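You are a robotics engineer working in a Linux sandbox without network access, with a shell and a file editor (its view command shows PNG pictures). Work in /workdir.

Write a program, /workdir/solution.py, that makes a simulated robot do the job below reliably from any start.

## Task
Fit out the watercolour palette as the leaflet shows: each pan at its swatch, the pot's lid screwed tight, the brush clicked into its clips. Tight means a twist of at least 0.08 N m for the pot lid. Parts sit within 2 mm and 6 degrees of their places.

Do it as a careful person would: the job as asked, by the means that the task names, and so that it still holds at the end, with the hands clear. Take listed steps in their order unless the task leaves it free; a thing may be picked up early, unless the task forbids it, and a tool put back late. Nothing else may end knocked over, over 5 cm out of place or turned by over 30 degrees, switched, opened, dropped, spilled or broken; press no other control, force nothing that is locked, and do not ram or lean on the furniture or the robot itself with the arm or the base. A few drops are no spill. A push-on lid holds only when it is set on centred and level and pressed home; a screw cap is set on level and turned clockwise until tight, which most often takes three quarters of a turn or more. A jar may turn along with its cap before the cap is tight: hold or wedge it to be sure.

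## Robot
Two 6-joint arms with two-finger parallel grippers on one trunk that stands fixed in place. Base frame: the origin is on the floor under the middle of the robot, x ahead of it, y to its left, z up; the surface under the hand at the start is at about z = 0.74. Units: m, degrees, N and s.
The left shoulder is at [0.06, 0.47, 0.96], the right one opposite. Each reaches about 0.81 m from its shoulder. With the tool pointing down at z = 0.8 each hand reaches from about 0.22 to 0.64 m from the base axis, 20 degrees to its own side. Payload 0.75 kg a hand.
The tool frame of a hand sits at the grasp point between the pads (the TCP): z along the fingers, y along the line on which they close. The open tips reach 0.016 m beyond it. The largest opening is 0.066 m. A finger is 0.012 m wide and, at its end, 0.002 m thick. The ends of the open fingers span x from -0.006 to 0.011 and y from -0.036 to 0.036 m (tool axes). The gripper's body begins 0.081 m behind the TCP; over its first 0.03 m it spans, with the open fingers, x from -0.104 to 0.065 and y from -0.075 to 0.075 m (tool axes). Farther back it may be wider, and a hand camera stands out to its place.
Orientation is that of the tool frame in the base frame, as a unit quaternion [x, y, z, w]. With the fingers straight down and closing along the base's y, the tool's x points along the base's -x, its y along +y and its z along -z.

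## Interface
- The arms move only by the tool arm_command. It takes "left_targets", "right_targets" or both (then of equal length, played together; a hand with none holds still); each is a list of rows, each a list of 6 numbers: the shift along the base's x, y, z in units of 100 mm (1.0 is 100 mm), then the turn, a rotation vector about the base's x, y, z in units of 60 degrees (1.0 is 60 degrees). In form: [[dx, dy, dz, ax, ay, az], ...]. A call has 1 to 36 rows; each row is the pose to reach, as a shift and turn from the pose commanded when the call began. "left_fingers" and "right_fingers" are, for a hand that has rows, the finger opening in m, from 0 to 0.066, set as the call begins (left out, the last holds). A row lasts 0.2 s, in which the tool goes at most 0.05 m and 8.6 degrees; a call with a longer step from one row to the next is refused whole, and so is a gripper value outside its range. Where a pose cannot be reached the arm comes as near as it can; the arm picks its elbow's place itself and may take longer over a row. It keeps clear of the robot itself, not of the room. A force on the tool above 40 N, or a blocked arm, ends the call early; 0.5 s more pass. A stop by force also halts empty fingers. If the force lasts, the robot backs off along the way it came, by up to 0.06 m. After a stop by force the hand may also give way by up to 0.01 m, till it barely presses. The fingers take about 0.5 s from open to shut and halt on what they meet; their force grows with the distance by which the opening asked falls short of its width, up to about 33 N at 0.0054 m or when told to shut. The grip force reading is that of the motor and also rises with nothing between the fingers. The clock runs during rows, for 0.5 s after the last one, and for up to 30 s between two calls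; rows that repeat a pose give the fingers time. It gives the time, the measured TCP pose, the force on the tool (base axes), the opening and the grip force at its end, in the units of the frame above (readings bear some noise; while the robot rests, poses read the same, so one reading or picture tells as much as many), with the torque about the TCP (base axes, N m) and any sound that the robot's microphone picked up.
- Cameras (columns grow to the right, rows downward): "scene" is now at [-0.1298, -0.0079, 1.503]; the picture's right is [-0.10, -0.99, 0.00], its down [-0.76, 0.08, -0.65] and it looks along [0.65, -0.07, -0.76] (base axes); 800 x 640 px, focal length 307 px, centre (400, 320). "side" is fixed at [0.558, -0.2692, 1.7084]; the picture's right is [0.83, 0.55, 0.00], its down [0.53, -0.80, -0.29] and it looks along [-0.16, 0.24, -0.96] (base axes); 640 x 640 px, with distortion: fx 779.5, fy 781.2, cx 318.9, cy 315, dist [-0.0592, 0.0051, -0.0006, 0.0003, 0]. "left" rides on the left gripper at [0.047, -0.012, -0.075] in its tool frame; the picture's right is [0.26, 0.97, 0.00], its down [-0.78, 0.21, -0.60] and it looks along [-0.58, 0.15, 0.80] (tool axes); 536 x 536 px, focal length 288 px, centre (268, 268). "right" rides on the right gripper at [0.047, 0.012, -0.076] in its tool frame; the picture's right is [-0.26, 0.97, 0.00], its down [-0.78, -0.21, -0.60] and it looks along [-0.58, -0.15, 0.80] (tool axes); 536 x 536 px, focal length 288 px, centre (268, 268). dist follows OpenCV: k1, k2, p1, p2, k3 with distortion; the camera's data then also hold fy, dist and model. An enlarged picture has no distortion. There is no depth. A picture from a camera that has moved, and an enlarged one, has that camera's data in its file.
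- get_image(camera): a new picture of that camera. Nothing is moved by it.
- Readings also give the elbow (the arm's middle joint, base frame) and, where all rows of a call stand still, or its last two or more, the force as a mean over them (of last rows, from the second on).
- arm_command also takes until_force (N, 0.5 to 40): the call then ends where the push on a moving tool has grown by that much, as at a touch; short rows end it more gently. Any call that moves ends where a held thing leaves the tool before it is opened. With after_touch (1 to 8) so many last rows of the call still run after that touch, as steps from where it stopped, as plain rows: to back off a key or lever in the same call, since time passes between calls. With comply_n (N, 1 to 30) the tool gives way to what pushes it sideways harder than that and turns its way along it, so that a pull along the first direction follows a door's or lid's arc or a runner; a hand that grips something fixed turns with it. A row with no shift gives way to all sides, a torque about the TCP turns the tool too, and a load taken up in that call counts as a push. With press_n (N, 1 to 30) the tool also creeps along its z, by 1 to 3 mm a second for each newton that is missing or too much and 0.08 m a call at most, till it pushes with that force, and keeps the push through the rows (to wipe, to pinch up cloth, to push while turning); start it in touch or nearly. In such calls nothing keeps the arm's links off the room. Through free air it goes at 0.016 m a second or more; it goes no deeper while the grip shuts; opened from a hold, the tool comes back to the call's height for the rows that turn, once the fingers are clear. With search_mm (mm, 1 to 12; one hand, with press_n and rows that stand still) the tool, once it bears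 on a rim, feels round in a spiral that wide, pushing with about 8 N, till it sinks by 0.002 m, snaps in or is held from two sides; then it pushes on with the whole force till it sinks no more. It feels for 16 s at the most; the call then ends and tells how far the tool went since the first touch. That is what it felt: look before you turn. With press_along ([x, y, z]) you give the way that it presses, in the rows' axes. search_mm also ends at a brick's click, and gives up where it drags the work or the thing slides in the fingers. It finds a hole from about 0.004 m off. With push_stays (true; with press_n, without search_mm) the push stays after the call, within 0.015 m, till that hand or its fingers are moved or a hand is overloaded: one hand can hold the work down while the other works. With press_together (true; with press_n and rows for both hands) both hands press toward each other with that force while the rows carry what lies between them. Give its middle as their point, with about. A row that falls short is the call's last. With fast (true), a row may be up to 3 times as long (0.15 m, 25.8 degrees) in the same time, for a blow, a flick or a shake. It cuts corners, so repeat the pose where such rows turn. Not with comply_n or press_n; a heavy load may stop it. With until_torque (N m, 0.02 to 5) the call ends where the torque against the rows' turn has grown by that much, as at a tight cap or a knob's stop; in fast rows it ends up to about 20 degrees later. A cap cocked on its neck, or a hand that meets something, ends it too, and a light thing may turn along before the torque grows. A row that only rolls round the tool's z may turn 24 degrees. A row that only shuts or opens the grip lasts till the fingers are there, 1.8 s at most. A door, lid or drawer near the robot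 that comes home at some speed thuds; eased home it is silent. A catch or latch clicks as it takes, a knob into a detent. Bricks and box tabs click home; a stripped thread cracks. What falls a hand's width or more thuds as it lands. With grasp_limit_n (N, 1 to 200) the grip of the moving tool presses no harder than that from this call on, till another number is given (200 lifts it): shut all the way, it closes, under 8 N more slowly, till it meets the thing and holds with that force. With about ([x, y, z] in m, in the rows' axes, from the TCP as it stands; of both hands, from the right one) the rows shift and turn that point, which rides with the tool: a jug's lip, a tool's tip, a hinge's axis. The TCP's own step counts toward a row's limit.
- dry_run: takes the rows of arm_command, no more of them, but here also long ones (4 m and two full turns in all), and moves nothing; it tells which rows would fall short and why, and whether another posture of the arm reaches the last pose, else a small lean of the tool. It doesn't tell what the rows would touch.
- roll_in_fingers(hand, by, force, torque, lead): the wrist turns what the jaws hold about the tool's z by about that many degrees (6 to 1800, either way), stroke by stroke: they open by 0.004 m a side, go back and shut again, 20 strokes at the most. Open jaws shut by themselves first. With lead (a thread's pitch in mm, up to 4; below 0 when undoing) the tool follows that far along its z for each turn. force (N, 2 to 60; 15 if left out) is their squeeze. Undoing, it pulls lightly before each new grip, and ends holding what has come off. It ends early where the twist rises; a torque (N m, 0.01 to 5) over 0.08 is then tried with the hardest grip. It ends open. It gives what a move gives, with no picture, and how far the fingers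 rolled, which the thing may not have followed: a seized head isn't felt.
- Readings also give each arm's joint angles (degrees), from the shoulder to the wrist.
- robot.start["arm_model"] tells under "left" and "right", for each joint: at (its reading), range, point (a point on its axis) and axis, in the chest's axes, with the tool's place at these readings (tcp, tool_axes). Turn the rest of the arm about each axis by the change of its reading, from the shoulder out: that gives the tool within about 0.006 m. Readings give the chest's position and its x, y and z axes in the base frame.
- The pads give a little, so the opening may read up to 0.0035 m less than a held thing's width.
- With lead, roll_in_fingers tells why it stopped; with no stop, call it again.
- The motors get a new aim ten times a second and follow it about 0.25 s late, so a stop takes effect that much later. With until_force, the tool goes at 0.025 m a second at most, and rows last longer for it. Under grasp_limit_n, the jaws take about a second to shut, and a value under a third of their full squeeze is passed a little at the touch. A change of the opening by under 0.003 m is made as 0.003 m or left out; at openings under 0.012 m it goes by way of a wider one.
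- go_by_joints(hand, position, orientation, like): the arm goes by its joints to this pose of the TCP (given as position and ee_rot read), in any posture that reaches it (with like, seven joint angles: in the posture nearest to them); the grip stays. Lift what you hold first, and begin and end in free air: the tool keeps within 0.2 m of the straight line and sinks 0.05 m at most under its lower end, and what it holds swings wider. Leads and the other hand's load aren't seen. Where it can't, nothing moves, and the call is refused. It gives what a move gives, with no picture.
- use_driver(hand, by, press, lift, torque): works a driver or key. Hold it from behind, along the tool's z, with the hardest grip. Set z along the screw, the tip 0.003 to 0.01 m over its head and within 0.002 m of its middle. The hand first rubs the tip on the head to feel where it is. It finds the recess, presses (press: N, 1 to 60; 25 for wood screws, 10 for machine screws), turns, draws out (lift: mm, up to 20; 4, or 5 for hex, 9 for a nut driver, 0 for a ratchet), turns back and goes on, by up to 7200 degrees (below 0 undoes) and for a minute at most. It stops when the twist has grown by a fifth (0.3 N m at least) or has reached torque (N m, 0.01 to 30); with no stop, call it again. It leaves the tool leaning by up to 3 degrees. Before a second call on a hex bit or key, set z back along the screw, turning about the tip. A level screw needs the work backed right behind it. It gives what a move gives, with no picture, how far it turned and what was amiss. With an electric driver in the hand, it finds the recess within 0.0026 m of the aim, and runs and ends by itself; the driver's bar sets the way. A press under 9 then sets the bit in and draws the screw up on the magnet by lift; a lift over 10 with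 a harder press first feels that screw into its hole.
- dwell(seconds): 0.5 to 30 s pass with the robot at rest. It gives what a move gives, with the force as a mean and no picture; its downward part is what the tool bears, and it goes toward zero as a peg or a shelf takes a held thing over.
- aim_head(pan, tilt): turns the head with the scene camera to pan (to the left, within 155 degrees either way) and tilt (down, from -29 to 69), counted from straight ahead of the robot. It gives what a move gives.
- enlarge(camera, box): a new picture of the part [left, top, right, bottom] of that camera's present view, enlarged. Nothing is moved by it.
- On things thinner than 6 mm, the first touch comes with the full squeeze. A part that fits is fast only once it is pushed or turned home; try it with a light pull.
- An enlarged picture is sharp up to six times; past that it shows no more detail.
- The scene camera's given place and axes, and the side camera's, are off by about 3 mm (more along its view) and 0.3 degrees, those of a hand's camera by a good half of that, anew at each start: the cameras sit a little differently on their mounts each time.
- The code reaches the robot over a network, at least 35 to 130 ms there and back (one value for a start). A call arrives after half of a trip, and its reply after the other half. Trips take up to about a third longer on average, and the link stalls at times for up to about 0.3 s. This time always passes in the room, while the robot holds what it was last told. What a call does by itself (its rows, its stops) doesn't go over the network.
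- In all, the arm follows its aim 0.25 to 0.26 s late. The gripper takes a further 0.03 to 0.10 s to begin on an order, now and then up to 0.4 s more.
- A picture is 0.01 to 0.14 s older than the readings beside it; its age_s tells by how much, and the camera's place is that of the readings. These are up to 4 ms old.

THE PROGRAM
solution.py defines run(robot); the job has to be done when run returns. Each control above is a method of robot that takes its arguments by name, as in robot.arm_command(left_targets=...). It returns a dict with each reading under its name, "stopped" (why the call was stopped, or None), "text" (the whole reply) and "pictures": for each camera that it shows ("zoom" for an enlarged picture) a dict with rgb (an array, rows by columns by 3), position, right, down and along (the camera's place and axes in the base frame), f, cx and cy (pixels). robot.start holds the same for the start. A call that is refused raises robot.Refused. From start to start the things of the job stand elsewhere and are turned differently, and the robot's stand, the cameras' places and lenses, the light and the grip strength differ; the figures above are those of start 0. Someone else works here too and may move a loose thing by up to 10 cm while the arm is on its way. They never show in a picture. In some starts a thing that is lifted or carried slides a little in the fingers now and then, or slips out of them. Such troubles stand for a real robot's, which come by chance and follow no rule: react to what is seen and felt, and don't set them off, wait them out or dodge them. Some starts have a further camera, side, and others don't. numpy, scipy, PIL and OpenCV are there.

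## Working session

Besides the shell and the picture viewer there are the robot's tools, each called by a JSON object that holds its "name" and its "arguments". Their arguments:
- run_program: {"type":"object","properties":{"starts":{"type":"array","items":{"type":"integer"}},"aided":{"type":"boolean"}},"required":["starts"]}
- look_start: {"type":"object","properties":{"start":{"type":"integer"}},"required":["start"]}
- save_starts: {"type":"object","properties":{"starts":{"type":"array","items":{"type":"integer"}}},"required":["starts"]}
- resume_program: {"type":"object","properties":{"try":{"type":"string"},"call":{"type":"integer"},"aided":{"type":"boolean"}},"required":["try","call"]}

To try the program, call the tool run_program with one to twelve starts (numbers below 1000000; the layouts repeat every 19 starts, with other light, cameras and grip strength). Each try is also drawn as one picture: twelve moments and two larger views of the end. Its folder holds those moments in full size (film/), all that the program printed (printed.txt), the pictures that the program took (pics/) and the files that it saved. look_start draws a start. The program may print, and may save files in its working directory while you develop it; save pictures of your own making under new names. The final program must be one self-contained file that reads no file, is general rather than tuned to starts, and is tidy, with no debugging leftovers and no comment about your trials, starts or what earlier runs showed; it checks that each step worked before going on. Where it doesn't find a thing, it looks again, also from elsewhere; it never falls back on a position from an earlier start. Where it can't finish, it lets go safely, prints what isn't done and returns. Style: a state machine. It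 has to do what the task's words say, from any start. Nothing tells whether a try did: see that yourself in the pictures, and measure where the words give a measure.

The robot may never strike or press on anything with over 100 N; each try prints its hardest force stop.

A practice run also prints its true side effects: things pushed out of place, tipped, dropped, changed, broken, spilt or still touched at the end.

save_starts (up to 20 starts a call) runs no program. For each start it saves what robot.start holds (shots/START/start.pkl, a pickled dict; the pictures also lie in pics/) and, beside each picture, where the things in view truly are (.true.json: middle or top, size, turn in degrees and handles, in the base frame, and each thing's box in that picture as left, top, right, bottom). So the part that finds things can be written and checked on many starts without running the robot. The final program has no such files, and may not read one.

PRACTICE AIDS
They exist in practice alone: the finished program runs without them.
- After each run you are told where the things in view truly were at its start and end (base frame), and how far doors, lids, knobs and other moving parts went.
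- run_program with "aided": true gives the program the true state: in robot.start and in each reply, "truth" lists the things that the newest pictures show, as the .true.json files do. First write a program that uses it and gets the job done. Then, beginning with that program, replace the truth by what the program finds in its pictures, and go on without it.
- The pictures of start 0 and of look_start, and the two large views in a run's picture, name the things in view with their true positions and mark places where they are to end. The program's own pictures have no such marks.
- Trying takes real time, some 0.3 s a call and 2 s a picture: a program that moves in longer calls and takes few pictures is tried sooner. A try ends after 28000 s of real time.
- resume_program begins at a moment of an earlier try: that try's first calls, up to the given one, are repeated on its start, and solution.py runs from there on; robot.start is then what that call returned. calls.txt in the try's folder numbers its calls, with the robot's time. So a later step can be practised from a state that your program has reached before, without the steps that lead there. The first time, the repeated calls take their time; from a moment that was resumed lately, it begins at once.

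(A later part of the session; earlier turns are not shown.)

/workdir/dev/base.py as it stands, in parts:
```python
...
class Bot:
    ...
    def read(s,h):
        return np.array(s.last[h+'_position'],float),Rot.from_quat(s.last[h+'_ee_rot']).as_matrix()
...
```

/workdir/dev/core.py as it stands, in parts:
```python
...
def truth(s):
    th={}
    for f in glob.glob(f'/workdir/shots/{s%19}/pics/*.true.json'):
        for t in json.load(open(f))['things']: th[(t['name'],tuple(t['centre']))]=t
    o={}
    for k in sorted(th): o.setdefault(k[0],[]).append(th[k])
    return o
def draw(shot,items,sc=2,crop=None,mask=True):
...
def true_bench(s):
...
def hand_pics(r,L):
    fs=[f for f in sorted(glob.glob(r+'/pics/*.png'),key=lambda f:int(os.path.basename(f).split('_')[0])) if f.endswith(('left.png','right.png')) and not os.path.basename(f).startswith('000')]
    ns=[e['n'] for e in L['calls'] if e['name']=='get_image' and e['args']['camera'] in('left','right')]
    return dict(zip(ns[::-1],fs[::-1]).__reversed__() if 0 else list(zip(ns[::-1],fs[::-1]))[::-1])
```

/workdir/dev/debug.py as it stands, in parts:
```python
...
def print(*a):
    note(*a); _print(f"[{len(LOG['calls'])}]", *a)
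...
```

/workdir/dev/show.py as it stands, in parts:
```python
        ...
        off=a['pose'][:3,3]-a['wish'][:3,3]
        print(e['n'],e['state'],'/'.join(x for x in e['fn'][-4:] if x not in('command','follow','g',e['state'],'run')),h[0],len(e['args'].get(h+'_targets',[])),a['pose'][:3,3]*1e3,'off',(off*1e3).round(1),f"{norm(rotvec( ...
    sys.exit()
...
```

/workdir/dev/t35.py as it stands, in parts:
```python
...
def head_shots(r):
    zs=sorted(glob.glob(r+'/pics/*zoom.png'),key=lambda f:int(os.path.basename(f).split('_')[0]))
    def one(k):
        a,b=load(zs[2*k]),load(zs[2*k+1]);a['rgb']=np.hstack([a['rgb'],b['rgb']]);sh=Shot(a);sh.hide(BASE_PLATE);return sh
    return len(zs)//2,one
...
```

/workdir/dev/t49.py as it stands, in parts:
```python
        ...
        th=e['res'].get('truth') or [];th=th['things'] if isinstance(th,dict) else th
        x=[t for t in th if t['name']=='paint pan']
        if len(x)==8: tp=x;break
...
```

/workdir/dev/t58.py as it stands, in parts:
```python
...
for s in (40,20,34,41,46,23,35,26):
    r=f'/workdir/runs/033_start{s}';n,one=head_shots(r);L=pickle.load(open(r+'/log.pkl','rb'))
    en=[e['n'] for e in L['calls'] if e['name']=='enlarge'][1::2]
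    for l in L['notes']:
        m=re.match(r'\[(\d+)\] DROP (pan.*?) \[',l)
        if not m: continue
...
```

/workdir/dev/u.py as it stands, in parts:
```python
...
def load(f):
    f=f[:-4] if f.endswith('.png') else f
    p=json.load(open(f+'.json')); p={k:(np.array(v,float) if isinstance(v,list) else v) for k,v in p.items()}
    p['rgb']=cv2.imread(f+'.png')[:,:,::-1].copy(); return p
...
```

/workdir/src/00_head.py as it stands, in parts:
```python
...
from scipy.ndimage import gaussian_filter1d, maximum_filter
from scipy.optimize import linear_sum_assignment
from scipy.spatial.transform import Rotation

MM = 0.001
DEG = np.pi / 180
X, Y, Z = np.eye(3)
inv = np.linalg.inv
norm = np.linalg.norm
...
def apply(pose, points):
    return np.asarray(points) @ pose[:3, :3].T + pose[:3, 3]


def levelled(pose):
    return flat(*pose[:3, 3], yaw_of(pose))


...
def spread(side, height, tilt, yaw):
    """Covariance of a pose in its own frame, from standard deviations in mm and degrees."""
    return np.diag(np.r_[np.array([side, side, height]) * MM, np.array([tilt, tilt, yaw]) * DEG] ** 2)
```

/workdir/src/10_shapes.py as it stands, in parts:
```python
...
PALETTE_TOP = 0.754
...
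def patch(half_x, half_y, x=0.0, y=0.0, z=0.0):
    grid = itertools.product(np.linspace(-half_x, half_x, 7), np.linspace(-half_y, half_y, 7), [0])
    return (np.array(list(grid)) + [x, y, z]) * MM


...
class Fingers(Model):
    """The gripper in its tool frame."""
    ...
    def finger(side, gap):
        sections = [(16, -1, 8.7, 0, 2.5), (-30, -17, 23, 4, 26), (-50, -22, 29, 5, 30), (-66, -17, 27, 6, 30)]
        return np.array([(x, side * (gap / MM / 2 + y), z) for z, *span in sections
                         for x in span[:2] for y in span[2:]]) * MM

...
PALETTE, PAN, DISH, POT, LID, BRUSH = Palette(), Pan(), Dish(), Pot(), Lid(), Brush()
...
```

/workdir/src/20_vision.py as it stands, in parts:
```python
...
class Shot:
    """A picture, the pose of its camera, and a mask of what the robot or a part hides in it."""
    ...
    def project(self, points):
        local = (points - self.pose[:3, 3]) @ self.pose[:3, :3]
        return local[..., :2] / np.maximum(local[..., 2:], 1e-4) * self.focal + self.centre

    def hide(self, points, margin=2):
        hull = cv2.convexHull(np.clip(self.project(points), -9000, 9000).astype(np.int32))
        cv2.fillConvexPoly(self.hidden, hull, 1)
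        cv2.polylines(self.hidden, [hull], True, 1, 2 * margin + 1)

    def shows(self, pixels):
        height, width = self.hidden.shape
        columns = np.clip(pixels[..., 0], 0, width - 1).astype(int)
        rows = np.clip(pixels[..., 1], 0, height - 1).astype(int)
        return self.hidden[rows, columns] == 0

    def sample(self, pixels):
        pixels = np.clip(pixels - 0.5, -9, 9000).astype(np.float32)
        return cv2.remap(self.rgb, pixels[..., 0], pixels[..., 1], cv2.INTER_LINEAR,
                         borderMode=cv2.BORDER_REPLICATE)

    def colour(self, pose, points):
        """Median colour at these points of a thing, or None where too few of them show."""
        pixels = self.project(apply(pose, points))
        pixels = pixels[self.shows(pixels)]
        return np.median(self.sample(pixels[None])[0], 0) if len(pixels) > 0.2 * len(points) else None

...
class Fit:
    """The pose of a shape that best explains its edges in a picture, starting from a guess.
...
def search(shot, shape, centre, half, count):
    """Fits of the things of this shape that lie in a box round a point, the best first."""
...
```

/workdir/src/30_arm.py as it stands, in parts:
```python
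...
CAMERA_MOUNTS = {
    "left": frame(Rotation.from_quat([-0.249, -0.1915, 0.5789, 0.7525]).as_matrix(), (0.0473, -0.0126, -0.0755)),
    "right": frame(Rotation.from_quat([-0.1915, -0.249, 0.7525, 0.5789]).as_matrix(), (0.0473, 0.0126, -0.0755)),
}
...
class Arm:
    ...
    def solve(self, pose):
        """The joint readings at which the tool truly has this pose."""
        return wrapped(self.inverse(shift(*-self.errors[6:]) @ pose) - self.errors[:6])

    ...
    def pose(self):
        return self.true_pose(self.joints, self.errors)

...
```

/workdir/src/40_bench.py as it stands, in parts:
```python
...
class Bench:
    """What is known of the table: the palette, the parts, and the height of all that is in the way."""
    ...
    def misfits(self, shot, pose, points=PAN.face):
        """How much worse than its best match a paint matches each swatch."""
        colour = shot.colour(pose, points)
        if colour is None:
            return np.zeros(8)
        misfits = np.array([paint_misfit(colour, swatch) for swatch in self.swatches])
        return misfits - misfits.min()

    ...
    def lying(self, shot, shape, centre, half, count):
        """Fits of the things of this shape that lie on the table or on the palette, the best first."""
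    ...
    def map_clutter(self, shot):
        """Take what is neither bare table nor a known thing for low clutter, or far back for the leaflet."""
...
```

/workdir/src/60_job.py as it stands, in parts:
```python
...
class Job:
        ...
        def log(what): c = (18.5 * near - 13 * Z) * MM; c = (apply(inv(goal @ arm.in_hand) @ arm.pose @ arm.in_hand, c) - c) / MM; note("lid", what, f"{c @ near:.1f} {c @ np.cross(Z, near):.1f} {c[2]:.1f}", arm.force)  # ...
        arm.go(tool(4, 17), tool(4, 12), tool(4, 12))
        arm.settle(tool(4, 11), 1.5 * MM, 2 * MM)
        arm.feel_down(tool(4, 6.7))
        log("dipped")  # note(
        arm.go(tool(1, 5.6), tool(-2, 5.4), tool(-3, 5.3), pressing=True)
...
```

View /workdir/v/a.png

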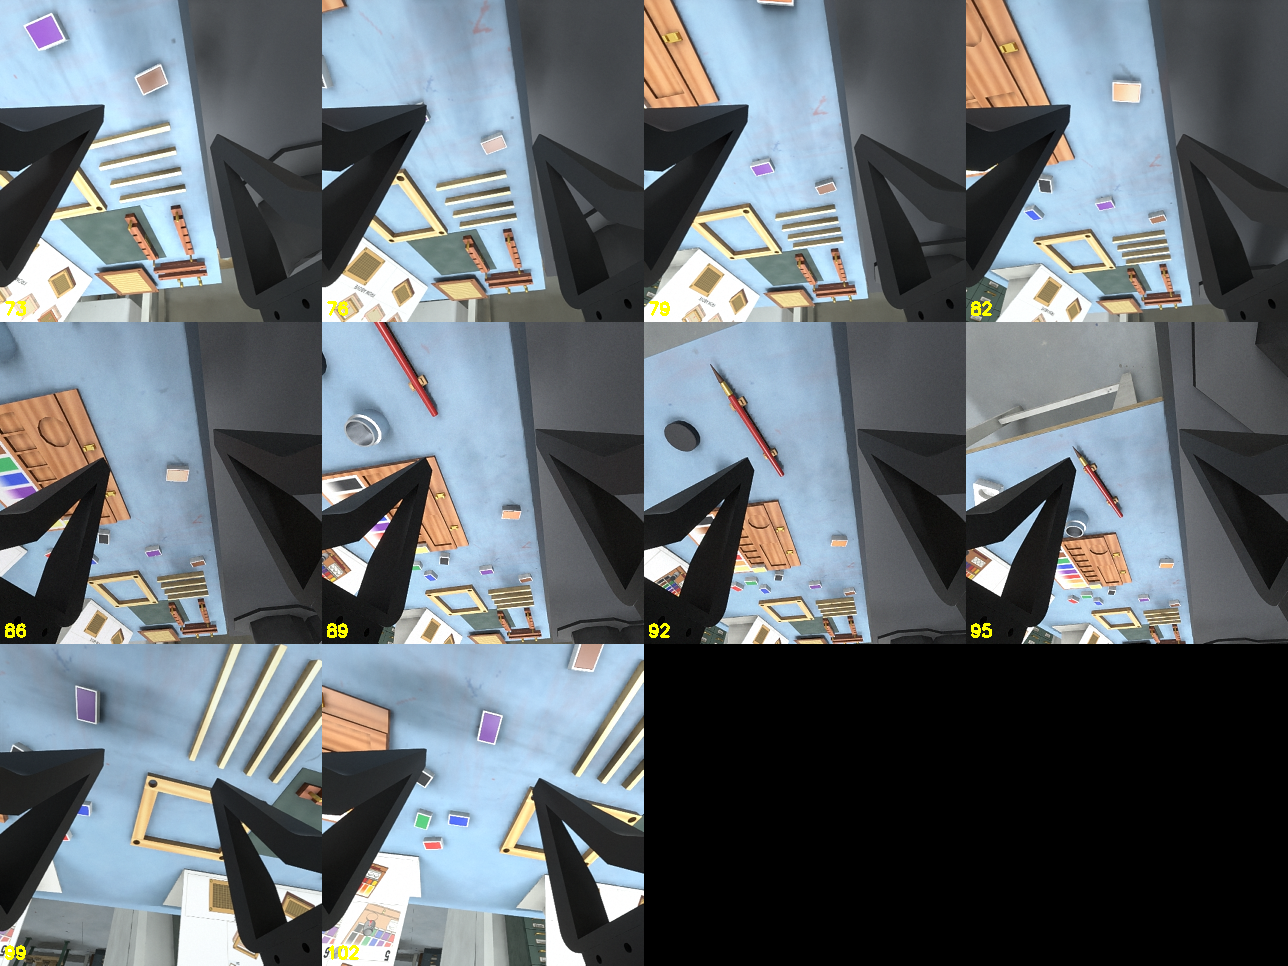

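```bash
cd /workdir/dev; cat > t60.py <<'E'
from t35 import *
r='/workdir/runs/035_start20';L=pickle.load(open(r+'/log.pkl','rb'));n,one=head_shots(r);sh=one(0)
b=Bench();b.palette=levelled(search(sh,PALETTE,(0.44,-0.06,PALETTE_TOP),(.25,.4),3)[0].pose);b.swatches=[sh.colour(b.palette,p) for p in PALETTE.swatches]
print(np.array(b.swatches))
hp=hand_pics(r,L)
for n in (73,76,79,82,86,89):
    e=L['calls'][n-1];h=e['args']['camera'];a=e['arms'][h]
    s=Shot(load(hp[n]),a['pose']@CAMERA_MOUNTS[h])
    for f in search(s,PAN,(.22,a['pose'][1,3],PAN.levels[0]),(.13,.25),8):
        print(n,(f.pose[:3,3]*1e3).round(),f"{f.support:.2f}",s.colour(f.pose,PAN.face),b.misfits(s,f.pose).round(1))
E
python3 t60.py; grep -h "^\[[0-9]*\] part pan" /workdir/runs/03[345]*/notes.txt | python3 -c "
import sys,re
import numpy as np
bad=0;n=0
for l in sys.stdin:
    k=int(re.search(r'pan (\d)',l).group(1))-1
    m=re.findall(r'\[([^\[\]]*)\]',l)[-1].split()
    if len(m)!=8: continue
    m=np.array(m,float);n+=1
    if m[k]>=2: print(l.strip()[:150])
print(n)"
```

```text
[[232.   223.06 101.07]
 [232.   146.97  74.23]
 [220.51  65.51  60.18]
 [123.06  71.47 156.03]
 [ 65.85  84.71 198.69]
 [ 71.62 158.56  97.56]
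 [141.6   88.97  63.42]
 [ 61.78  61.71  62.94]]
73 [224. 286. 753.] 0.88 [181.55 150.3  135.5 ] [14.9  9.  13.8 31.5 33.2 33.8  0.  18.1]
73 [321. 210. 753.] 0.86 [171.19 112.55 223.82] [69.7 77.4 77.9  0.  42.6 75.1 78.7 68.2]
76 [224. 286. 753.] 1.00 [227.62 204.44 196.97] [ 8.7  6.8  9.8 16.7 22.1 20.4  0.   1.9]
79 [224. 285. 753.] 1.00 [188.83 152.03 136.35] [18.1  9.8 14.8 36.7 37.7 39.2  0.  24.3]
79 [322. 209. 754.] 1.00 [176.13 123.38 225.25] [66.2 72.5 72.7  0.  39.3 71.  73.4 62. ]
82 [219.   2. 754.] 1.00 [249.89 226.   192.88] [ 4.4  5.1 16.6 34.5 32.8 32.8  0.  19.4]
82 [322. 209. 754.] 1.00 [167.18 115.93 216.34] [65.1 71.4 71.9  0.  38.4 70.1 72.5 61.2]
86 [220.   0. 753.] 0.99 [227.02 206.47 182.52] [ 5.8  6.  14.  27.3 28.1 26.4  0.  11.3]
89 [220.  -2. 753.] 0.97 [254.   194.45 152.44] [24.8  3.5 22.7 68.9 58.  69.2  0.  59. ]
[78] part pan 2 ['0.98'] [309.   162.13 753.44] tilt 0 [29.  3. 18. 63. 49. 63.  0. 56.]
[411] part pan 8 ['1.00'] [ 423.99 -109.19  762.11] tilt 1 [22. 12. 16. 40. 38. 41.  0. 28.]
[494] part pan 8 ['1.00'] [ 423.71 -109.28  761.54] tilt 0 [16. 10. 13. 30. 31. 32.  0. 17.]
[585] part pan 8 ['1.00'] [ 423.46 -108.73  762.39] tilt 1 [19. 11. 13. 33. 33. 35.  0. 21.]
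[637] part pan 8 ['1.00'] [437.75  58.92 763.68] tilt 0 [ 0. 30. 56. 70. 57. 66. 35. 64.]
[642] part pan 8 ['1.00'] [437.81  58.89 762.96] tilt 1 [ 0. 31. 62. 81. 63. 78. 39. 75.]
[90] part pan 3 ['0.87'] [270.08  37.56 751.13] tilt 1 [26. 12.  4. 36. 36. 37.  0. 30.]
[41] part pan 2 ['1.00'] [289.15 155.76 753.58] tilt 0 [ 53.   2.  23. 104.  83. 106.   0.  84.]
[174] part pan 6 ['0.89'] [270.03   1.03 754.58] tilt 1 [15. 18. 18. 18. 18.  4. 16.  0.]
[388] part pan 7 ['1.00'] [431.11 -22.24 762.74] tilt 1 [ 52.   0.  32. 114.  83. 113.  23. 108.]
[390] part pan 7 ['1.00'] [430.91 -22.22 762.4 ] tilt 0 [ 46.   0.  27. 101.  74. 100.  17.  96.]
[46] part pan 2 ['0.92'] [334.9  120.96 755.35] tilt 0 [41.  5. 19. 79. 64. 80.  0. 62.]
[38] part pan 2 ['1.00'] [249.49  83.48 753.98] tilt 0 [44.  6. 26. 89. 76. 92.  0. 70.]
[105] part pan 3 ['0.95'] [504.77 -53.35 766.54] tilt 1 [32. 13.  3. 46. 50. 52.  0. 40.]
[94] part pan 4 ['0.88'] [233.53 -67.22 753.75] tilt 0 [18. 16. 14.  4. 14. 18. 13.  0.]
[37] part pan 2 ['0.84'] [269.2  -58.34 754.3 ] tilt 0 [33.  9. 18. 61. 51. 61.  0. 51.]
[99] part pan 3 ['0.88'] [270.1   36.78 751.45] tilt 1 [27. 12.  3. 38. 38. 39.  0. 32.]
[58] part pan 2 ['1.00'] [273.39 -19.69 754.75] tilt 0 [35.  4. 16. 78. 63. 78.  0. 70.]
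[61] part pan 2 ['1.00'] [273.19 -19.61 754.55] tilt 0 [36.  8. 17. 72. 59. 72.  0. 65.]
[129] part pan 4 ['1.00'] [423.35 -93.11 766.78] tilt 0 [17. 16. 15.  4. 13. 17. 13.  0.]
506
```

```bash
cd /workdir/dev; cat > t61.py <<'E'
from t35 import *
import re
D=[]
runs=sorted(glob.glob('/workdir/runs/02[5-9]*')+glob.glob('/workdir/runs/03[0-5]*'))
runs=runs[int(sys.argv[1])::2]
for r in runs:
  try:
    s=int(r.split('start')[1]);L=pickle.load(open(r+'/log.pkl','rb'));n,one=head_shots(r);sh=one(0)
    b=Bench();b.palette=levelled(search(sh,PALETTE,(0.44,-0.06,PALETTE_TOP),(.25,.4),3)[0].pose);sw=np.array([sh.colour(b.palette,p) for p in PALETTE.swatches])
    T=np.array([t['centre'][:2] for t in truth(s)['paint pan']]);tb=true_bench(s)
    def add(shot,pose,kind,k=None):
        if k is None:
            d=norm(T-pose[:2,3],axis=1);k=d.argmin()
            if d[k]>.012: return
        c=shot.colour(pose,PAN.face)
        if c is None: return
        px=shot.project(apply(pose,PAN.face));px=px[shot.shows(px)]
        D.append(dict(run=os.path.basename(r),kind=kind,k=int(k),c=c,all=shot.sample(px[None])[0],sw=sw,white=np.percentile(shot.rgb[::4,::4].mean(2),98),pose=pose,cam=shot.pose))
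    for p in tb.pans:
        f=Fit(sh,PAN,p.pose,spread(4,1,.5,4),(8,5,3,2,1.5))
        if f.support>.8 and f.seen>.6: add(sh,f.pose,'head')
    hp=hand_pics(r,L)
    for n,f in hp.items():
        e=L['calls'][n-1];h=e['args']['camera'];a=e['arms'][h]
        if e['state'] not in('search','pick'): continue
        shot=Shot(load(f),a['pose']@CAMERA_MOUNTS[h])
        for side in(-1,1): shot.hide(apply(a['pose'],Fingers.finger(side,e['res'].get(h+'_finger_gap',L['calls'][n-2]['res'].get(h+'_finger_gap',.066)))))
        for p in tb.pans:
            if norm(p.pose[:2,3]-a['pose'][:2,3])<.22 and shot.shows(shot.project(p.pose[:3,3])):
                ft=Fit(shot,PAN,p.pose,spread(5,1,.5,4),(8,5,3,2,1.5))
                if ft.support>.85 and ft.seen>.6: add(shot,ft.pose,e['state']);D[-1]['n']=n
  except Exception as ex: print(r,repr(ex))
pickle.dump(D,open(f'col{sys.argv[1]}.pkl','wb'));print(len(D))
E
(OMP_NUM_THREADS=1 timeout 550 python3 t61.py 0 & OMP_NUM_THREADS=1 timeout 550 python3 t61.py 1; wait)
```

```text
/workdir/runs/027_start20 IndexError('list index out of range')
976
/workdir/runs/026_start20 FileNotFoundError(2, 'No such file or directory')
/workdir/runs/030_start31 IndexError('list index out of range')
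859
```

```bash
cd /workdir/dev; cat > t62.py <<'E'
import pickle,numpy as np,itertools
from collections import Counter
np.set_printoptions(precision=1,suppress=True,linewidth=200)
D=pickle.load(open('col0.pkl','rb'))+pickle.load(open('col1.pkl','rb'))
print(Counter(d['kind'] for d in D))
K=np.array([d['k'] for d in D]);SW=np.array([d['sw'] for d in D]);kind=np.array([d['kind'] for d in D]);W=np.array([d['white'] for d in D])
def colours(mode):
    if mode=='med': return np.array([d['c'] for d in D])
    return np.array([d['all'][np.argsort(d['all'].min(1))[:max(3,int(len(d['all'])*mode))]].mean(0) for d in D])
def mis(C,a,b,g,w=255):
    n=len(C);A=np.zeros((n,8,5,2));A[:,:,:3,0]=SW;A[:,:,:3,1]=1;A[:,:,3]=[a,a*b/w];A[:,:,4]=[0,g]
    y=np.zeros((n,8,5));y[:,:,:3]=C[:,None];y[:,:,3]=a
    x=np.linalg.solve(A.transpose(0,1,3,2)@A,(A.transpose(0,1,3,2)@y[...,None]))
    return np.linalg.norm((A@x)[...,0]-y,axis=2)
def rep(M,tag):
    own=M[np.arange(len(M)),K];O=M.copy();O[np.arange(len(M)),K]=1e9;mg=O.min(1)-own
    print(tag,*[f"| {k}: wrong {(mg[kind==k]<0).sum()} worst {np.sort(mg[kind==k])[[0,2,5,15]]}" for k in('head','search','pick')]);return mg
if __name__=='__main__':
  for mode in('med',.25):
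    C=colours(mode)
    for a,b,g in[(30,0,.2),(30,1,.2),(30,1,.1),(30,1,.05),(30,1,0),(50,1,.05),(15,1,.03),(30,.7,.05),(30,1.3,.03)]:
        rep(mis(C,a,b,g),f"{mode} {a} {b} {g}")
E
python3 t62.py
```

```text
Counter({'pick': 755, 'search': 731, 'head': 349})
med 30 0 0.2 | head: wrong 325 worst [-146.  -145.4 -141.9 -135.8] | search: wrong 731 worst [-147.2 -141.4 -128.1 -111.6] | pick: wrong 711 worst [-134.7 -130.4 -128.4 -118.4]
med 30 1 0.2 | head: wrong 325 worst [-143.7 -142.3 -140.9 -134.6] | search: wrong 729 worst [-147.1 -140.8 -128.1 -112.7] | pick: wrong 711 worst [-134.1 -129.4 -125.8 -114.7]
med 30 1 0.1 | head: wrong 325 worst [-142.1 -140.6 -139.3 -134. ] | search: wrong 731 worst [-147.1 -140.2 -130.2 -111.3] | pick: wrong 711 worst [-135.1 -131.4 -121.4 -113.6]
med 30 1 0.05 | head: wrong 325 worst [-141.6 -140.5 -139.2 -133.2] | search: wrong 729 worst [-147.1 -140.  -131.  -110.6] | pick: wrong 711 worst [-135.4 -131.6 -121.8 -114.7]
med 30 1 0 | head: wrong 325 worst [-141.4 -140.4 -139.2 -133. ] | search: wrong 729 worst [-147.  -139.9 -131.3 -110.1] | pick: wrong 710 worst [-135.5 -131.7 -122.  -114.8]
med 50 1 0.05 | head: wrong 325 worst [-145.8 -145.4 -140.6 -135.7] | search: wrong 729 worst [-145.4 -137.2 -129.7 -110.6] | pick: wrong 707 worst [-134.9 -130.2 -122.8 -114.7]
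med 15 1 0.03 | head: wrong 325 worst [-140.8 -136.5 -135.6 -129.5] | search: wrong 731 worst [-146.  -142.  -129.9 -108.8] | pick: wrong 709 worst [-135.7 -126.8 -122.3 -113.8]
med 30 0.7 0.05 | head: wrong 325 worst [-142.2 -141.1 -139.3 -134.3] | search: wrong 731 worst [-147.1 -140.3 -131.6 -111.4] | pick: wrong 711 worst [-135.8 -132.1 -122.3 -114.6]
med 30 1.3 0.03 | head: wrong 325 worst [-140.9 -139.4 -139.  -133. ] | search: wrong 722 worst [-147.1 -139.6 -130.4 -108.9] | pick: wrong 706 worst [-135.  -130.9 -121.2 -114.6]
0.25 30 0 0.2 | head: wrong 325 worst [-147.6 -146.7 -143.8 -137.5] | search: wrong 731 worst [-149.6 -142.6 -133.5 -114.3] | pick: wrong 711 worst [-136.5 -132.4 -131.9 -120.2]
0.25 30 1 0.2 | head: wrong 325 worst [-144.4 -144.2 -142.3 -136. ] | search: wrong 731 worst [-150.1 -142.5 -133.3 -112.4] | pick: wrong 711 worst [-135.9 -130.2 -127.8 -118. ]
0.25 30 1 0.1 | head: wrong 325 worst [-142.9 -142.  -140.8 -135.7] | search: wrong 731 worst [-149.9 -141.8 -134.7 -111.6] | pick: wrong 711 worst [-137.6 -131.2 -123.9 -117.8]
0.25 30 1 0.05 | head: wrong 325 worst [-142.5 -141.9 -140.7 -135.5] | search: wrong 730 worst [-149.9 -141.5 -135.2 -112. ] | pick: wrong 711 worst [-138.1 -131.6 -124.1 -119.4]
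0.25 30 1 0 | head: wrong 325 worst [-142.4 -141.9 -140.8 -135.2] | search: wrong 729 worst [-149.9 -141.4 -135.4 -111.6] | pick: wrong 711 worst [-138.3 -131.8 -124.3 -119.7]
0.25 50 1 0.05 | head: wrong 325 worst [-147.4 -147.2 -142.1 -137.8] | search: wrong 729 worst [-148.2 -138.9 -133.9 -112.3] | pick: wrong 710 worst [-138.4 -129.8 -124.7 -118.1]
0.25 15 1 0.03 | head: wrong 325 worst [-141.7 -138.4 -137.5 -130.6] | search: wrong 731 worst [-148.8 -143.4 -134.1 -110.1] | pick: wrong 714 worst [-138.5 -130.7 -124.6 -115.9]
0.25 30 0.7 0.05 | head: wrong 325 worst [-143.2 -142.8 -141.  -136.3] | search: wrong 731 worst [-149.7 -141.7 -135.7 -112. ] | pick: wrong 711 worst [-138.5 -132.5 -124.6 -119.1]
0.25 30 1.3 0.03 | head: wrong 325 worst [-141.8 -140.7 -140.6 -134.4] | search: wrong 725 worst [-150.  -141.3 -134.8 -110.4] | pick: wrong 709 worst [-137.6 -130.7 -123.6 -118.8]
```

```bash
cd /workdir/dev; python3 - <<'E'
s=open('t62.py').read()
s=s.replace("def rep(M,tag):","""from scipy.optimize import linear_sum_assignment
_M=mis(colours('med'),30,0,.2);_M-=_M.min(1)[:,None];lay=np.array([int(d['run'].split('start')[1])%19 for d in D]);K0=K.copy()
for l in set(lay):
    S=np.array([np.minimum(_M[(lay==l)&(K0==k)],20).sum(0) for k in range(8)]);K[lay==l]=linear_sum_assignment(S)[1][K0[lay==l]]
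def rep(M,tag):""")
open('t62.py','w').write(s)
E
python3 t62.py
```

```text
Counter({'pick': 755, 'search': 731, 'head': 349})
med 30 0 0.2 | head: wrong 0 worst [13.3 14.4 14.8 15.4] | search: wrong 10 worst [-10.4  -5.7  -5.1   2.8] | pick: wrong 19 worst [-12.5 -11.5  -6.1  -0.5]
med 30 1 0.2 | head: wrong 0 worst [11.1 12.3 12.5 13.7] | search: wrong 8 worst [-10.8  -4.1  -1.2   2.6] | pick: wrong 14 worst [-11.4 -11.2  -6.3   1. ]
med 30 1 0.1 | head: wrong 0 worst [10.5 11.7 11.9 13.3] | search: wrong 5 worst [-9.9 -3.4  0.4  1.5] | pick: wrong 14 worst [-13.6 -12.8  -8.2   0.5]
med 30 1 0.05 | head: wrong 0 worst [10.4 11.5 11.8 13.2] | search: wrong 11 worst [-9.7 -3.5 -0.9  1.1] | pick: wrong 15 worst [-14.5 -13.2 -10.    0. ]
med 30 1 0 | head: wrong 0 worst [10.3 11.5 11.7 13.2] | search: wrong 12 worst [-9.6 -3.6 -2.   0.5] | pick: wrong 18 worst [-14.9 -13.7 -11.5  -0.2]
med 50 1 0.05 | head: wrong 0 worst [17.1 18.2 18.4 19.7] | search: wrong 14 worst [-9.7 -3.8 -3.   0.8] | pick: wrong 29 worst [-24.7 -22.8 -16.7  -6.3]
med 15 1 0.03 | head: wrong 0 worst [6.  6.6 7.2 8.3] | search: wrong 7 worst [-9.7 -3.6 -2.   1. ] | pick: wrong 22 worst [-11.7  -9.7  -7.1  -1.3]
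med 30 0.7 0.05 | head: wrong 0 worst [11.1 12.3 12.6 13.9] | search: wrong 5 worst [-9.5 -2.9  1.4  4.4] | pick: wrong 12 worst [-15.  -14.   -8.9   1. ]
med 30 1.3 0.03 | head: wrong 0 worst [ 9.6 10.8 11.  12.5] | search: wrong 73 worst [-10.   -5.5  -5.   -3.5] | pick: wrong 34 worst [-14.1 -13.1 -11.4  -2.9]
0.25 30 0 0.2 | head: wrong 0 worst [13.4 14.6 14.9 15.8] | search: wrong 9 worst [-6.7 -4.5 -3.6  4.2] | pick: wrong 32 worst [-14.4 -12.7  -7.9  -4. ]
0.25 30 1 0.2 | head: wrong 0 worst [11.2 12.4 12.8 14. ] | search: wrong 5 worst [-5.1 -1.6  1.2  3. ] | pick: wrong 27 worst [-11.3 -11.2  -8.1  -5.2]
0.25 30 1 0.1 | head: wrong 0 worst [10.7 11.9 12.2 13.6] | search: wrong 2 worst [-4.4  0.3  0.5  2.2] | pick: wrong 32 worst [-12.7 -11.4 -10.9  -7.7]
0.25 30 1 0.05 | head: wrong 0 worst [10.5 11.7 12.  13.5] | search: wrong 5 worst [-4.4 -1.3  0.4  1.9] | pick: wrong 31 worst [-13.2 -12.9 -12.4  -8.6]
0.25 30 1 0 | head: wrong 0 worst [10.5 11.7 12.  13.5] | search: wrong 7 worst [-4.4 -2.5 -0.4  1.7] | pick: wrong 31 worst [-13.7 -13.4 -13.   -8.9]
0.25 50 1 0.05 | head: wrong 0 worst [17.4 18.5 18.6 20.3] | search: wrong 7 worst [-4.4 -2.6 -1.   2. ] | pick: wrong 47 worst [-24.5 -22.4 -20.8 -15.9]
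0.25 15 1 0.03 | head: wrong 0 worst [6.1 6.5 7.4 8.4] | search: wrong 5 worst [-4.4 -2.6  0.4  1.6] | pick: wrong 33 worst [-8.7 -8.3 -6.7 -3.4]
0.25 30 0.7 0.05 | head: wrong 0 worst [11.3 12.5 12.9 14.1] | search: wrong 3 worst [-3.9 -1.5  3.6  5.3] | pick: wrong 33 worst [-13.9 -12.5 -11.8  -7.2]
0.25 30 1.3 0.03 | head: wrong 0 worst [ 9.7 11.  11.2 12.8] | search: wrong 59 worst [-5.1 -4.9 -4.  -2.8] | pick: wrong 33 worst [-13.9 -13.6 -12.5  -9.1]
```

```bash
cd /workdir/dev; cat > t63.py <<'E'
from t62 import *
N='yellow orange red purple blue green brown black'.split()
C=colours('med');M=mis(C,30,.7,.07);mg=rep(M,'x')
for i in np.argsort(mg)[:32]:
    d=D[i];v=d['cam'][:3,3]-d['pose'][:3,3]
    print(d['run'],d['kind'],d.get('n'),N[K[i]],'->',N[M[i].argmin()],f"{mg[i]:.1f}",C[i],'W',round(d['white']),'sw',d['sw'][K[i]],'dist',round(np.linalg.norm(v)*1e3),'elev',round(np.degrees(np.arcsin(v[2]/np.linalg.norm(v)))))
E
python3 t63.py
```

```text
Counter({'pick': 755, 'search': 731, 'head': 349})
x | head: wrong 0 worst [11.1 12.3 12.6 13.9] | search: wrong 5 worst [-9.5 -3.   1.2  3.9] | pick: wrong 12 worst [-14.6 -13.8  -8.    1.1]
029_start49 pick 106 orange -> brown -14.6 [91.7 45.6 19.3] W 241 sw [220.8 120.8  47.2] dist 107 elev 65
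029_start49 pick 82 orange -> brown -13.8 [87.7 45.3 19.3] W 243 sw [220.8 120.8  47.2] dist 106 elev 65
029_start49 pick 58 orange -> brown -13.8 [78.5 38.7 15.8] W 211 sw [220.8 120.8  47.2] dist 107 elev 65
029_start35 pick 45 orange -> brown -9.9 [156.7  71.3  23.8] W 171 sw [254.6 150.9  56.1] dist 124 elev 70
031_start41 search 87 orange -> yellow -9.5 [254.7 205.1 103.6] W 255 sw [252.8 135.8  47.5] dist 257 elev 64
031_start35 pick 42 orange -> brown -8.8 [165.6  75.4  26.1] W 176 sw [254.6 150.7  56.2] dist 125 elev 70
029_start32 pick 40 orange -> yellow -8.0 [254.9 246.1 200.7] W 237 sw [254.8 146.4  55. ] dist 126 elev 63
033_start35 pick 44 orange -> brown -7.2 [165.4  75.4  23.9] W 180 sw [254.6 150.9  56.1] dist 124 elev 70
029_start35 pick 87 orange -> brown -6.8 [171.4  78.2  25.8] W 180 sw [254.6 150.9  56.1] dist 127 elev 69
033_start20 pick 55 orange -> brown -6.2 [114.4  57.4  16.9] W 179 sw [232.  147.   74.2] dist 109 elev 48
031_start41 search 317 orange -> yellow -6.2 [254.8 227.  166.2] W 223 sw [252.8 135.8  47.5] dist 246 elev 70
029_start35 pick 60 brown -> black -4.6 [50.7 28.1 16.2] W 187 sw [159.2  91.4  59.6] dist 109 elev 65
031_start41 search 229 orange -> yellow -3.0 [254.9 226.  170.3] W 255 sw [252.8 135.8  47.5] dist 245 elev 72
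025_start27 pick 51 brown -> orange -2.4 [139.2  74.6  44.1] W 243 sw [103.7  63.3  45. ] dist 213 elev 34
029_start29 pick 98 purple -> black -1.8 [30.6 16.4 38.9] W 177 sw [122.9  66.4 141. ] dist 105 elev 56
031_start41 search 116 orange -> yellow -1.7 [254.8 225.1 170.8] W 255 sw [252.8 135.8  47.5] dist 237 elev 77
035_start20 search 86 orange -> brown -1.1 [227.  206.4 182.5] W 225 sw [232.  147.   74.2] dist 282 elev 56
029_start37 pick 119 purple -> purple 0.5 [46.6 28.6 57.2] W 171 sw [134.7  81.  174.1] dist 104 elev 47
025_start27 pick 53 brown -> brown 0.5 [128.2  68.1  39.6] W 229 sw [103.7  63.3  45. ] dist 200 elev 29
029_start49 pick 80 orange -> orange 0.8 [138.5  68.9  28. ] W 215 sw [220.8 120.8  47.2] dist 126 elev 69
029_start35 pick 132 red -> red 1.1 [121.7  38.8  29.9] W 238 sw [254.7  66.2  53.2] dist 107 elev 47
031_start35 pick 85 red -> red 1.2 [118.5  36.7  28.7] W 231 sw [254.6  66.3  53. ] dist 107 elev 48
033_start35 pick 89 red -> red 1.2 [117.9  37.5  30.3] W 234 sw [254.7  66.2  53.2] dist 107 elev 47
031_start41 search 203 orange -> orange 1.2 [254.8 202.3 114.6] W 255 sw [252.8 135.8  47.5] dist 253 elev 67
031_start32 pick 50 orange -> orange 1.2 [238.  153.1 106.9] W 184 sw [254.8 146.3  55.1] dist 113 elev 84
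029_start49 pick 56 orange -> orange 1.3 [141.7  70.6  29.9] W 229 sw [220.8 120.8  47.2] dist 125 elev 69
031_start44 pick 102 purple -> purple 1.6 [30.2 16.1 39.2] W 173 sw [ 92.   49.2 106.8] dist 110 elev 56
029_start32 pick 38 orange -> orange 1.6 [244.9 193.  153.9] W 199 sw [254.8 146.4  55. ] dist 143 elev 66
034_start106 pick 35 orange -> orange 1.8 [176.6  88.6  38. ] W 255 sw [235.7 149.8  77.1] dist 125 elev 70
035_start20 search 82 orange -> orange 2.3 [249.9 226.  192.9] W 250 sw [232.  147.   74.2] dist 239 elev 75
025_start27 search 262 brown -> brown 2.6 [150.1  97.3  73.9] W 252 sw [103.7  63.3  45. ] dist 276 elev 58
033_start20 search 49 orange -> orange 2.9 [254.9 232.8 197.6] W 253 sw [232.  147.   74.2] dist 239 elev 76
```

```bash
cd /workdir/dev; cat > t64.py <<'E'
from t35 import *
import re
ims=[]
def go(r,ks):
    n,one=head_shots(r);sh=one(0)
    b=Bench();b.palette=levelled(search(sh,PALETTE,(0.44,-0.06,PALETTE_TOP),(.25,.4),3)[0].pose);b.map_clutter(one(0))
    for k in ks:
        sh=one(k);b.palette=levelled(search(sh,PALETTE,(0.44,-0.06,PALETTE_TOP),(.25,.4),3)[0].pose)
        for f in b.lying(sh,PAN_ON_SIDE,b.MIDDLE,(.26,.48),20)[:1]:
            eye=apply(inv(f.pose),sh.pose[:3,3]);pts=np.c_[np.full(49,6.75*np.sign(eye[0]))*MM,patch(13,7,0,-12)[:,:2]]
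            print(r[-7:],k,f"{f.support:.2f}",(eye/norm(eye)).round(2),sh.colour(f.pose,PAN_ON_SIDE.face),sh.colour(f.pose,pts))
            ims.append(draw(sh,[(PAN_ON_SIDE,f.pose)],4,110))
go('/workdir/runs/035_start41',[2,9,11,13])
for s in (40,20,34,41,46,23,35,26):
    r=f'/workdir/runs/033_start{s}';L=pickle.load(open(r+'/log.pkl','rb'))
    en=[e['n'] for e in L['calls'] if e['name']=='enlarge'][1::2]
    go(r,[next(i for i,x in enumerate(en) if x>int(m.group(1))) for l in L['notes'] if (m:=re.match(r'\[(\d+)\] DROP (pan.*?) \[',l))])
ims+=[ims[0]*0]*(-len(ims)%5)
cv2.imwrite('/workdir/v/a.png',np.vstack([np.hstack(ims[i:i+5]) for i in range(0,len(ims),5)]))
E
python3 t64.py
```

```text
start41 2 0.94 [-0.53  0.28  0.8 ] [253.22 249.21 241.8 ] [129.5  129.45 124.97]
start41 9 1.00 [-0.5  -0.13  0.86] [253.88 249.77 242.75] [98.45 56.13 32.73]
start41 11 1.00 [-0.5  -0.13  0.86] [252.85 248.64 241.62] [98.   54.67 33.16]
start41 13 1.00 [-0.49 -0.16  0.86] [253.69 249.77 243.08] [100.23  56.38  33.2 ]
start20 3 0.94 [-0.15 -0.76  0.64] [232.   228.33 229.  ] [158.5  149.7  143.54]
start46 2 0.96 [-0.45  0.34  0.83] [226.11 218.35 211.24] [110.88 104.12  98.98]
```

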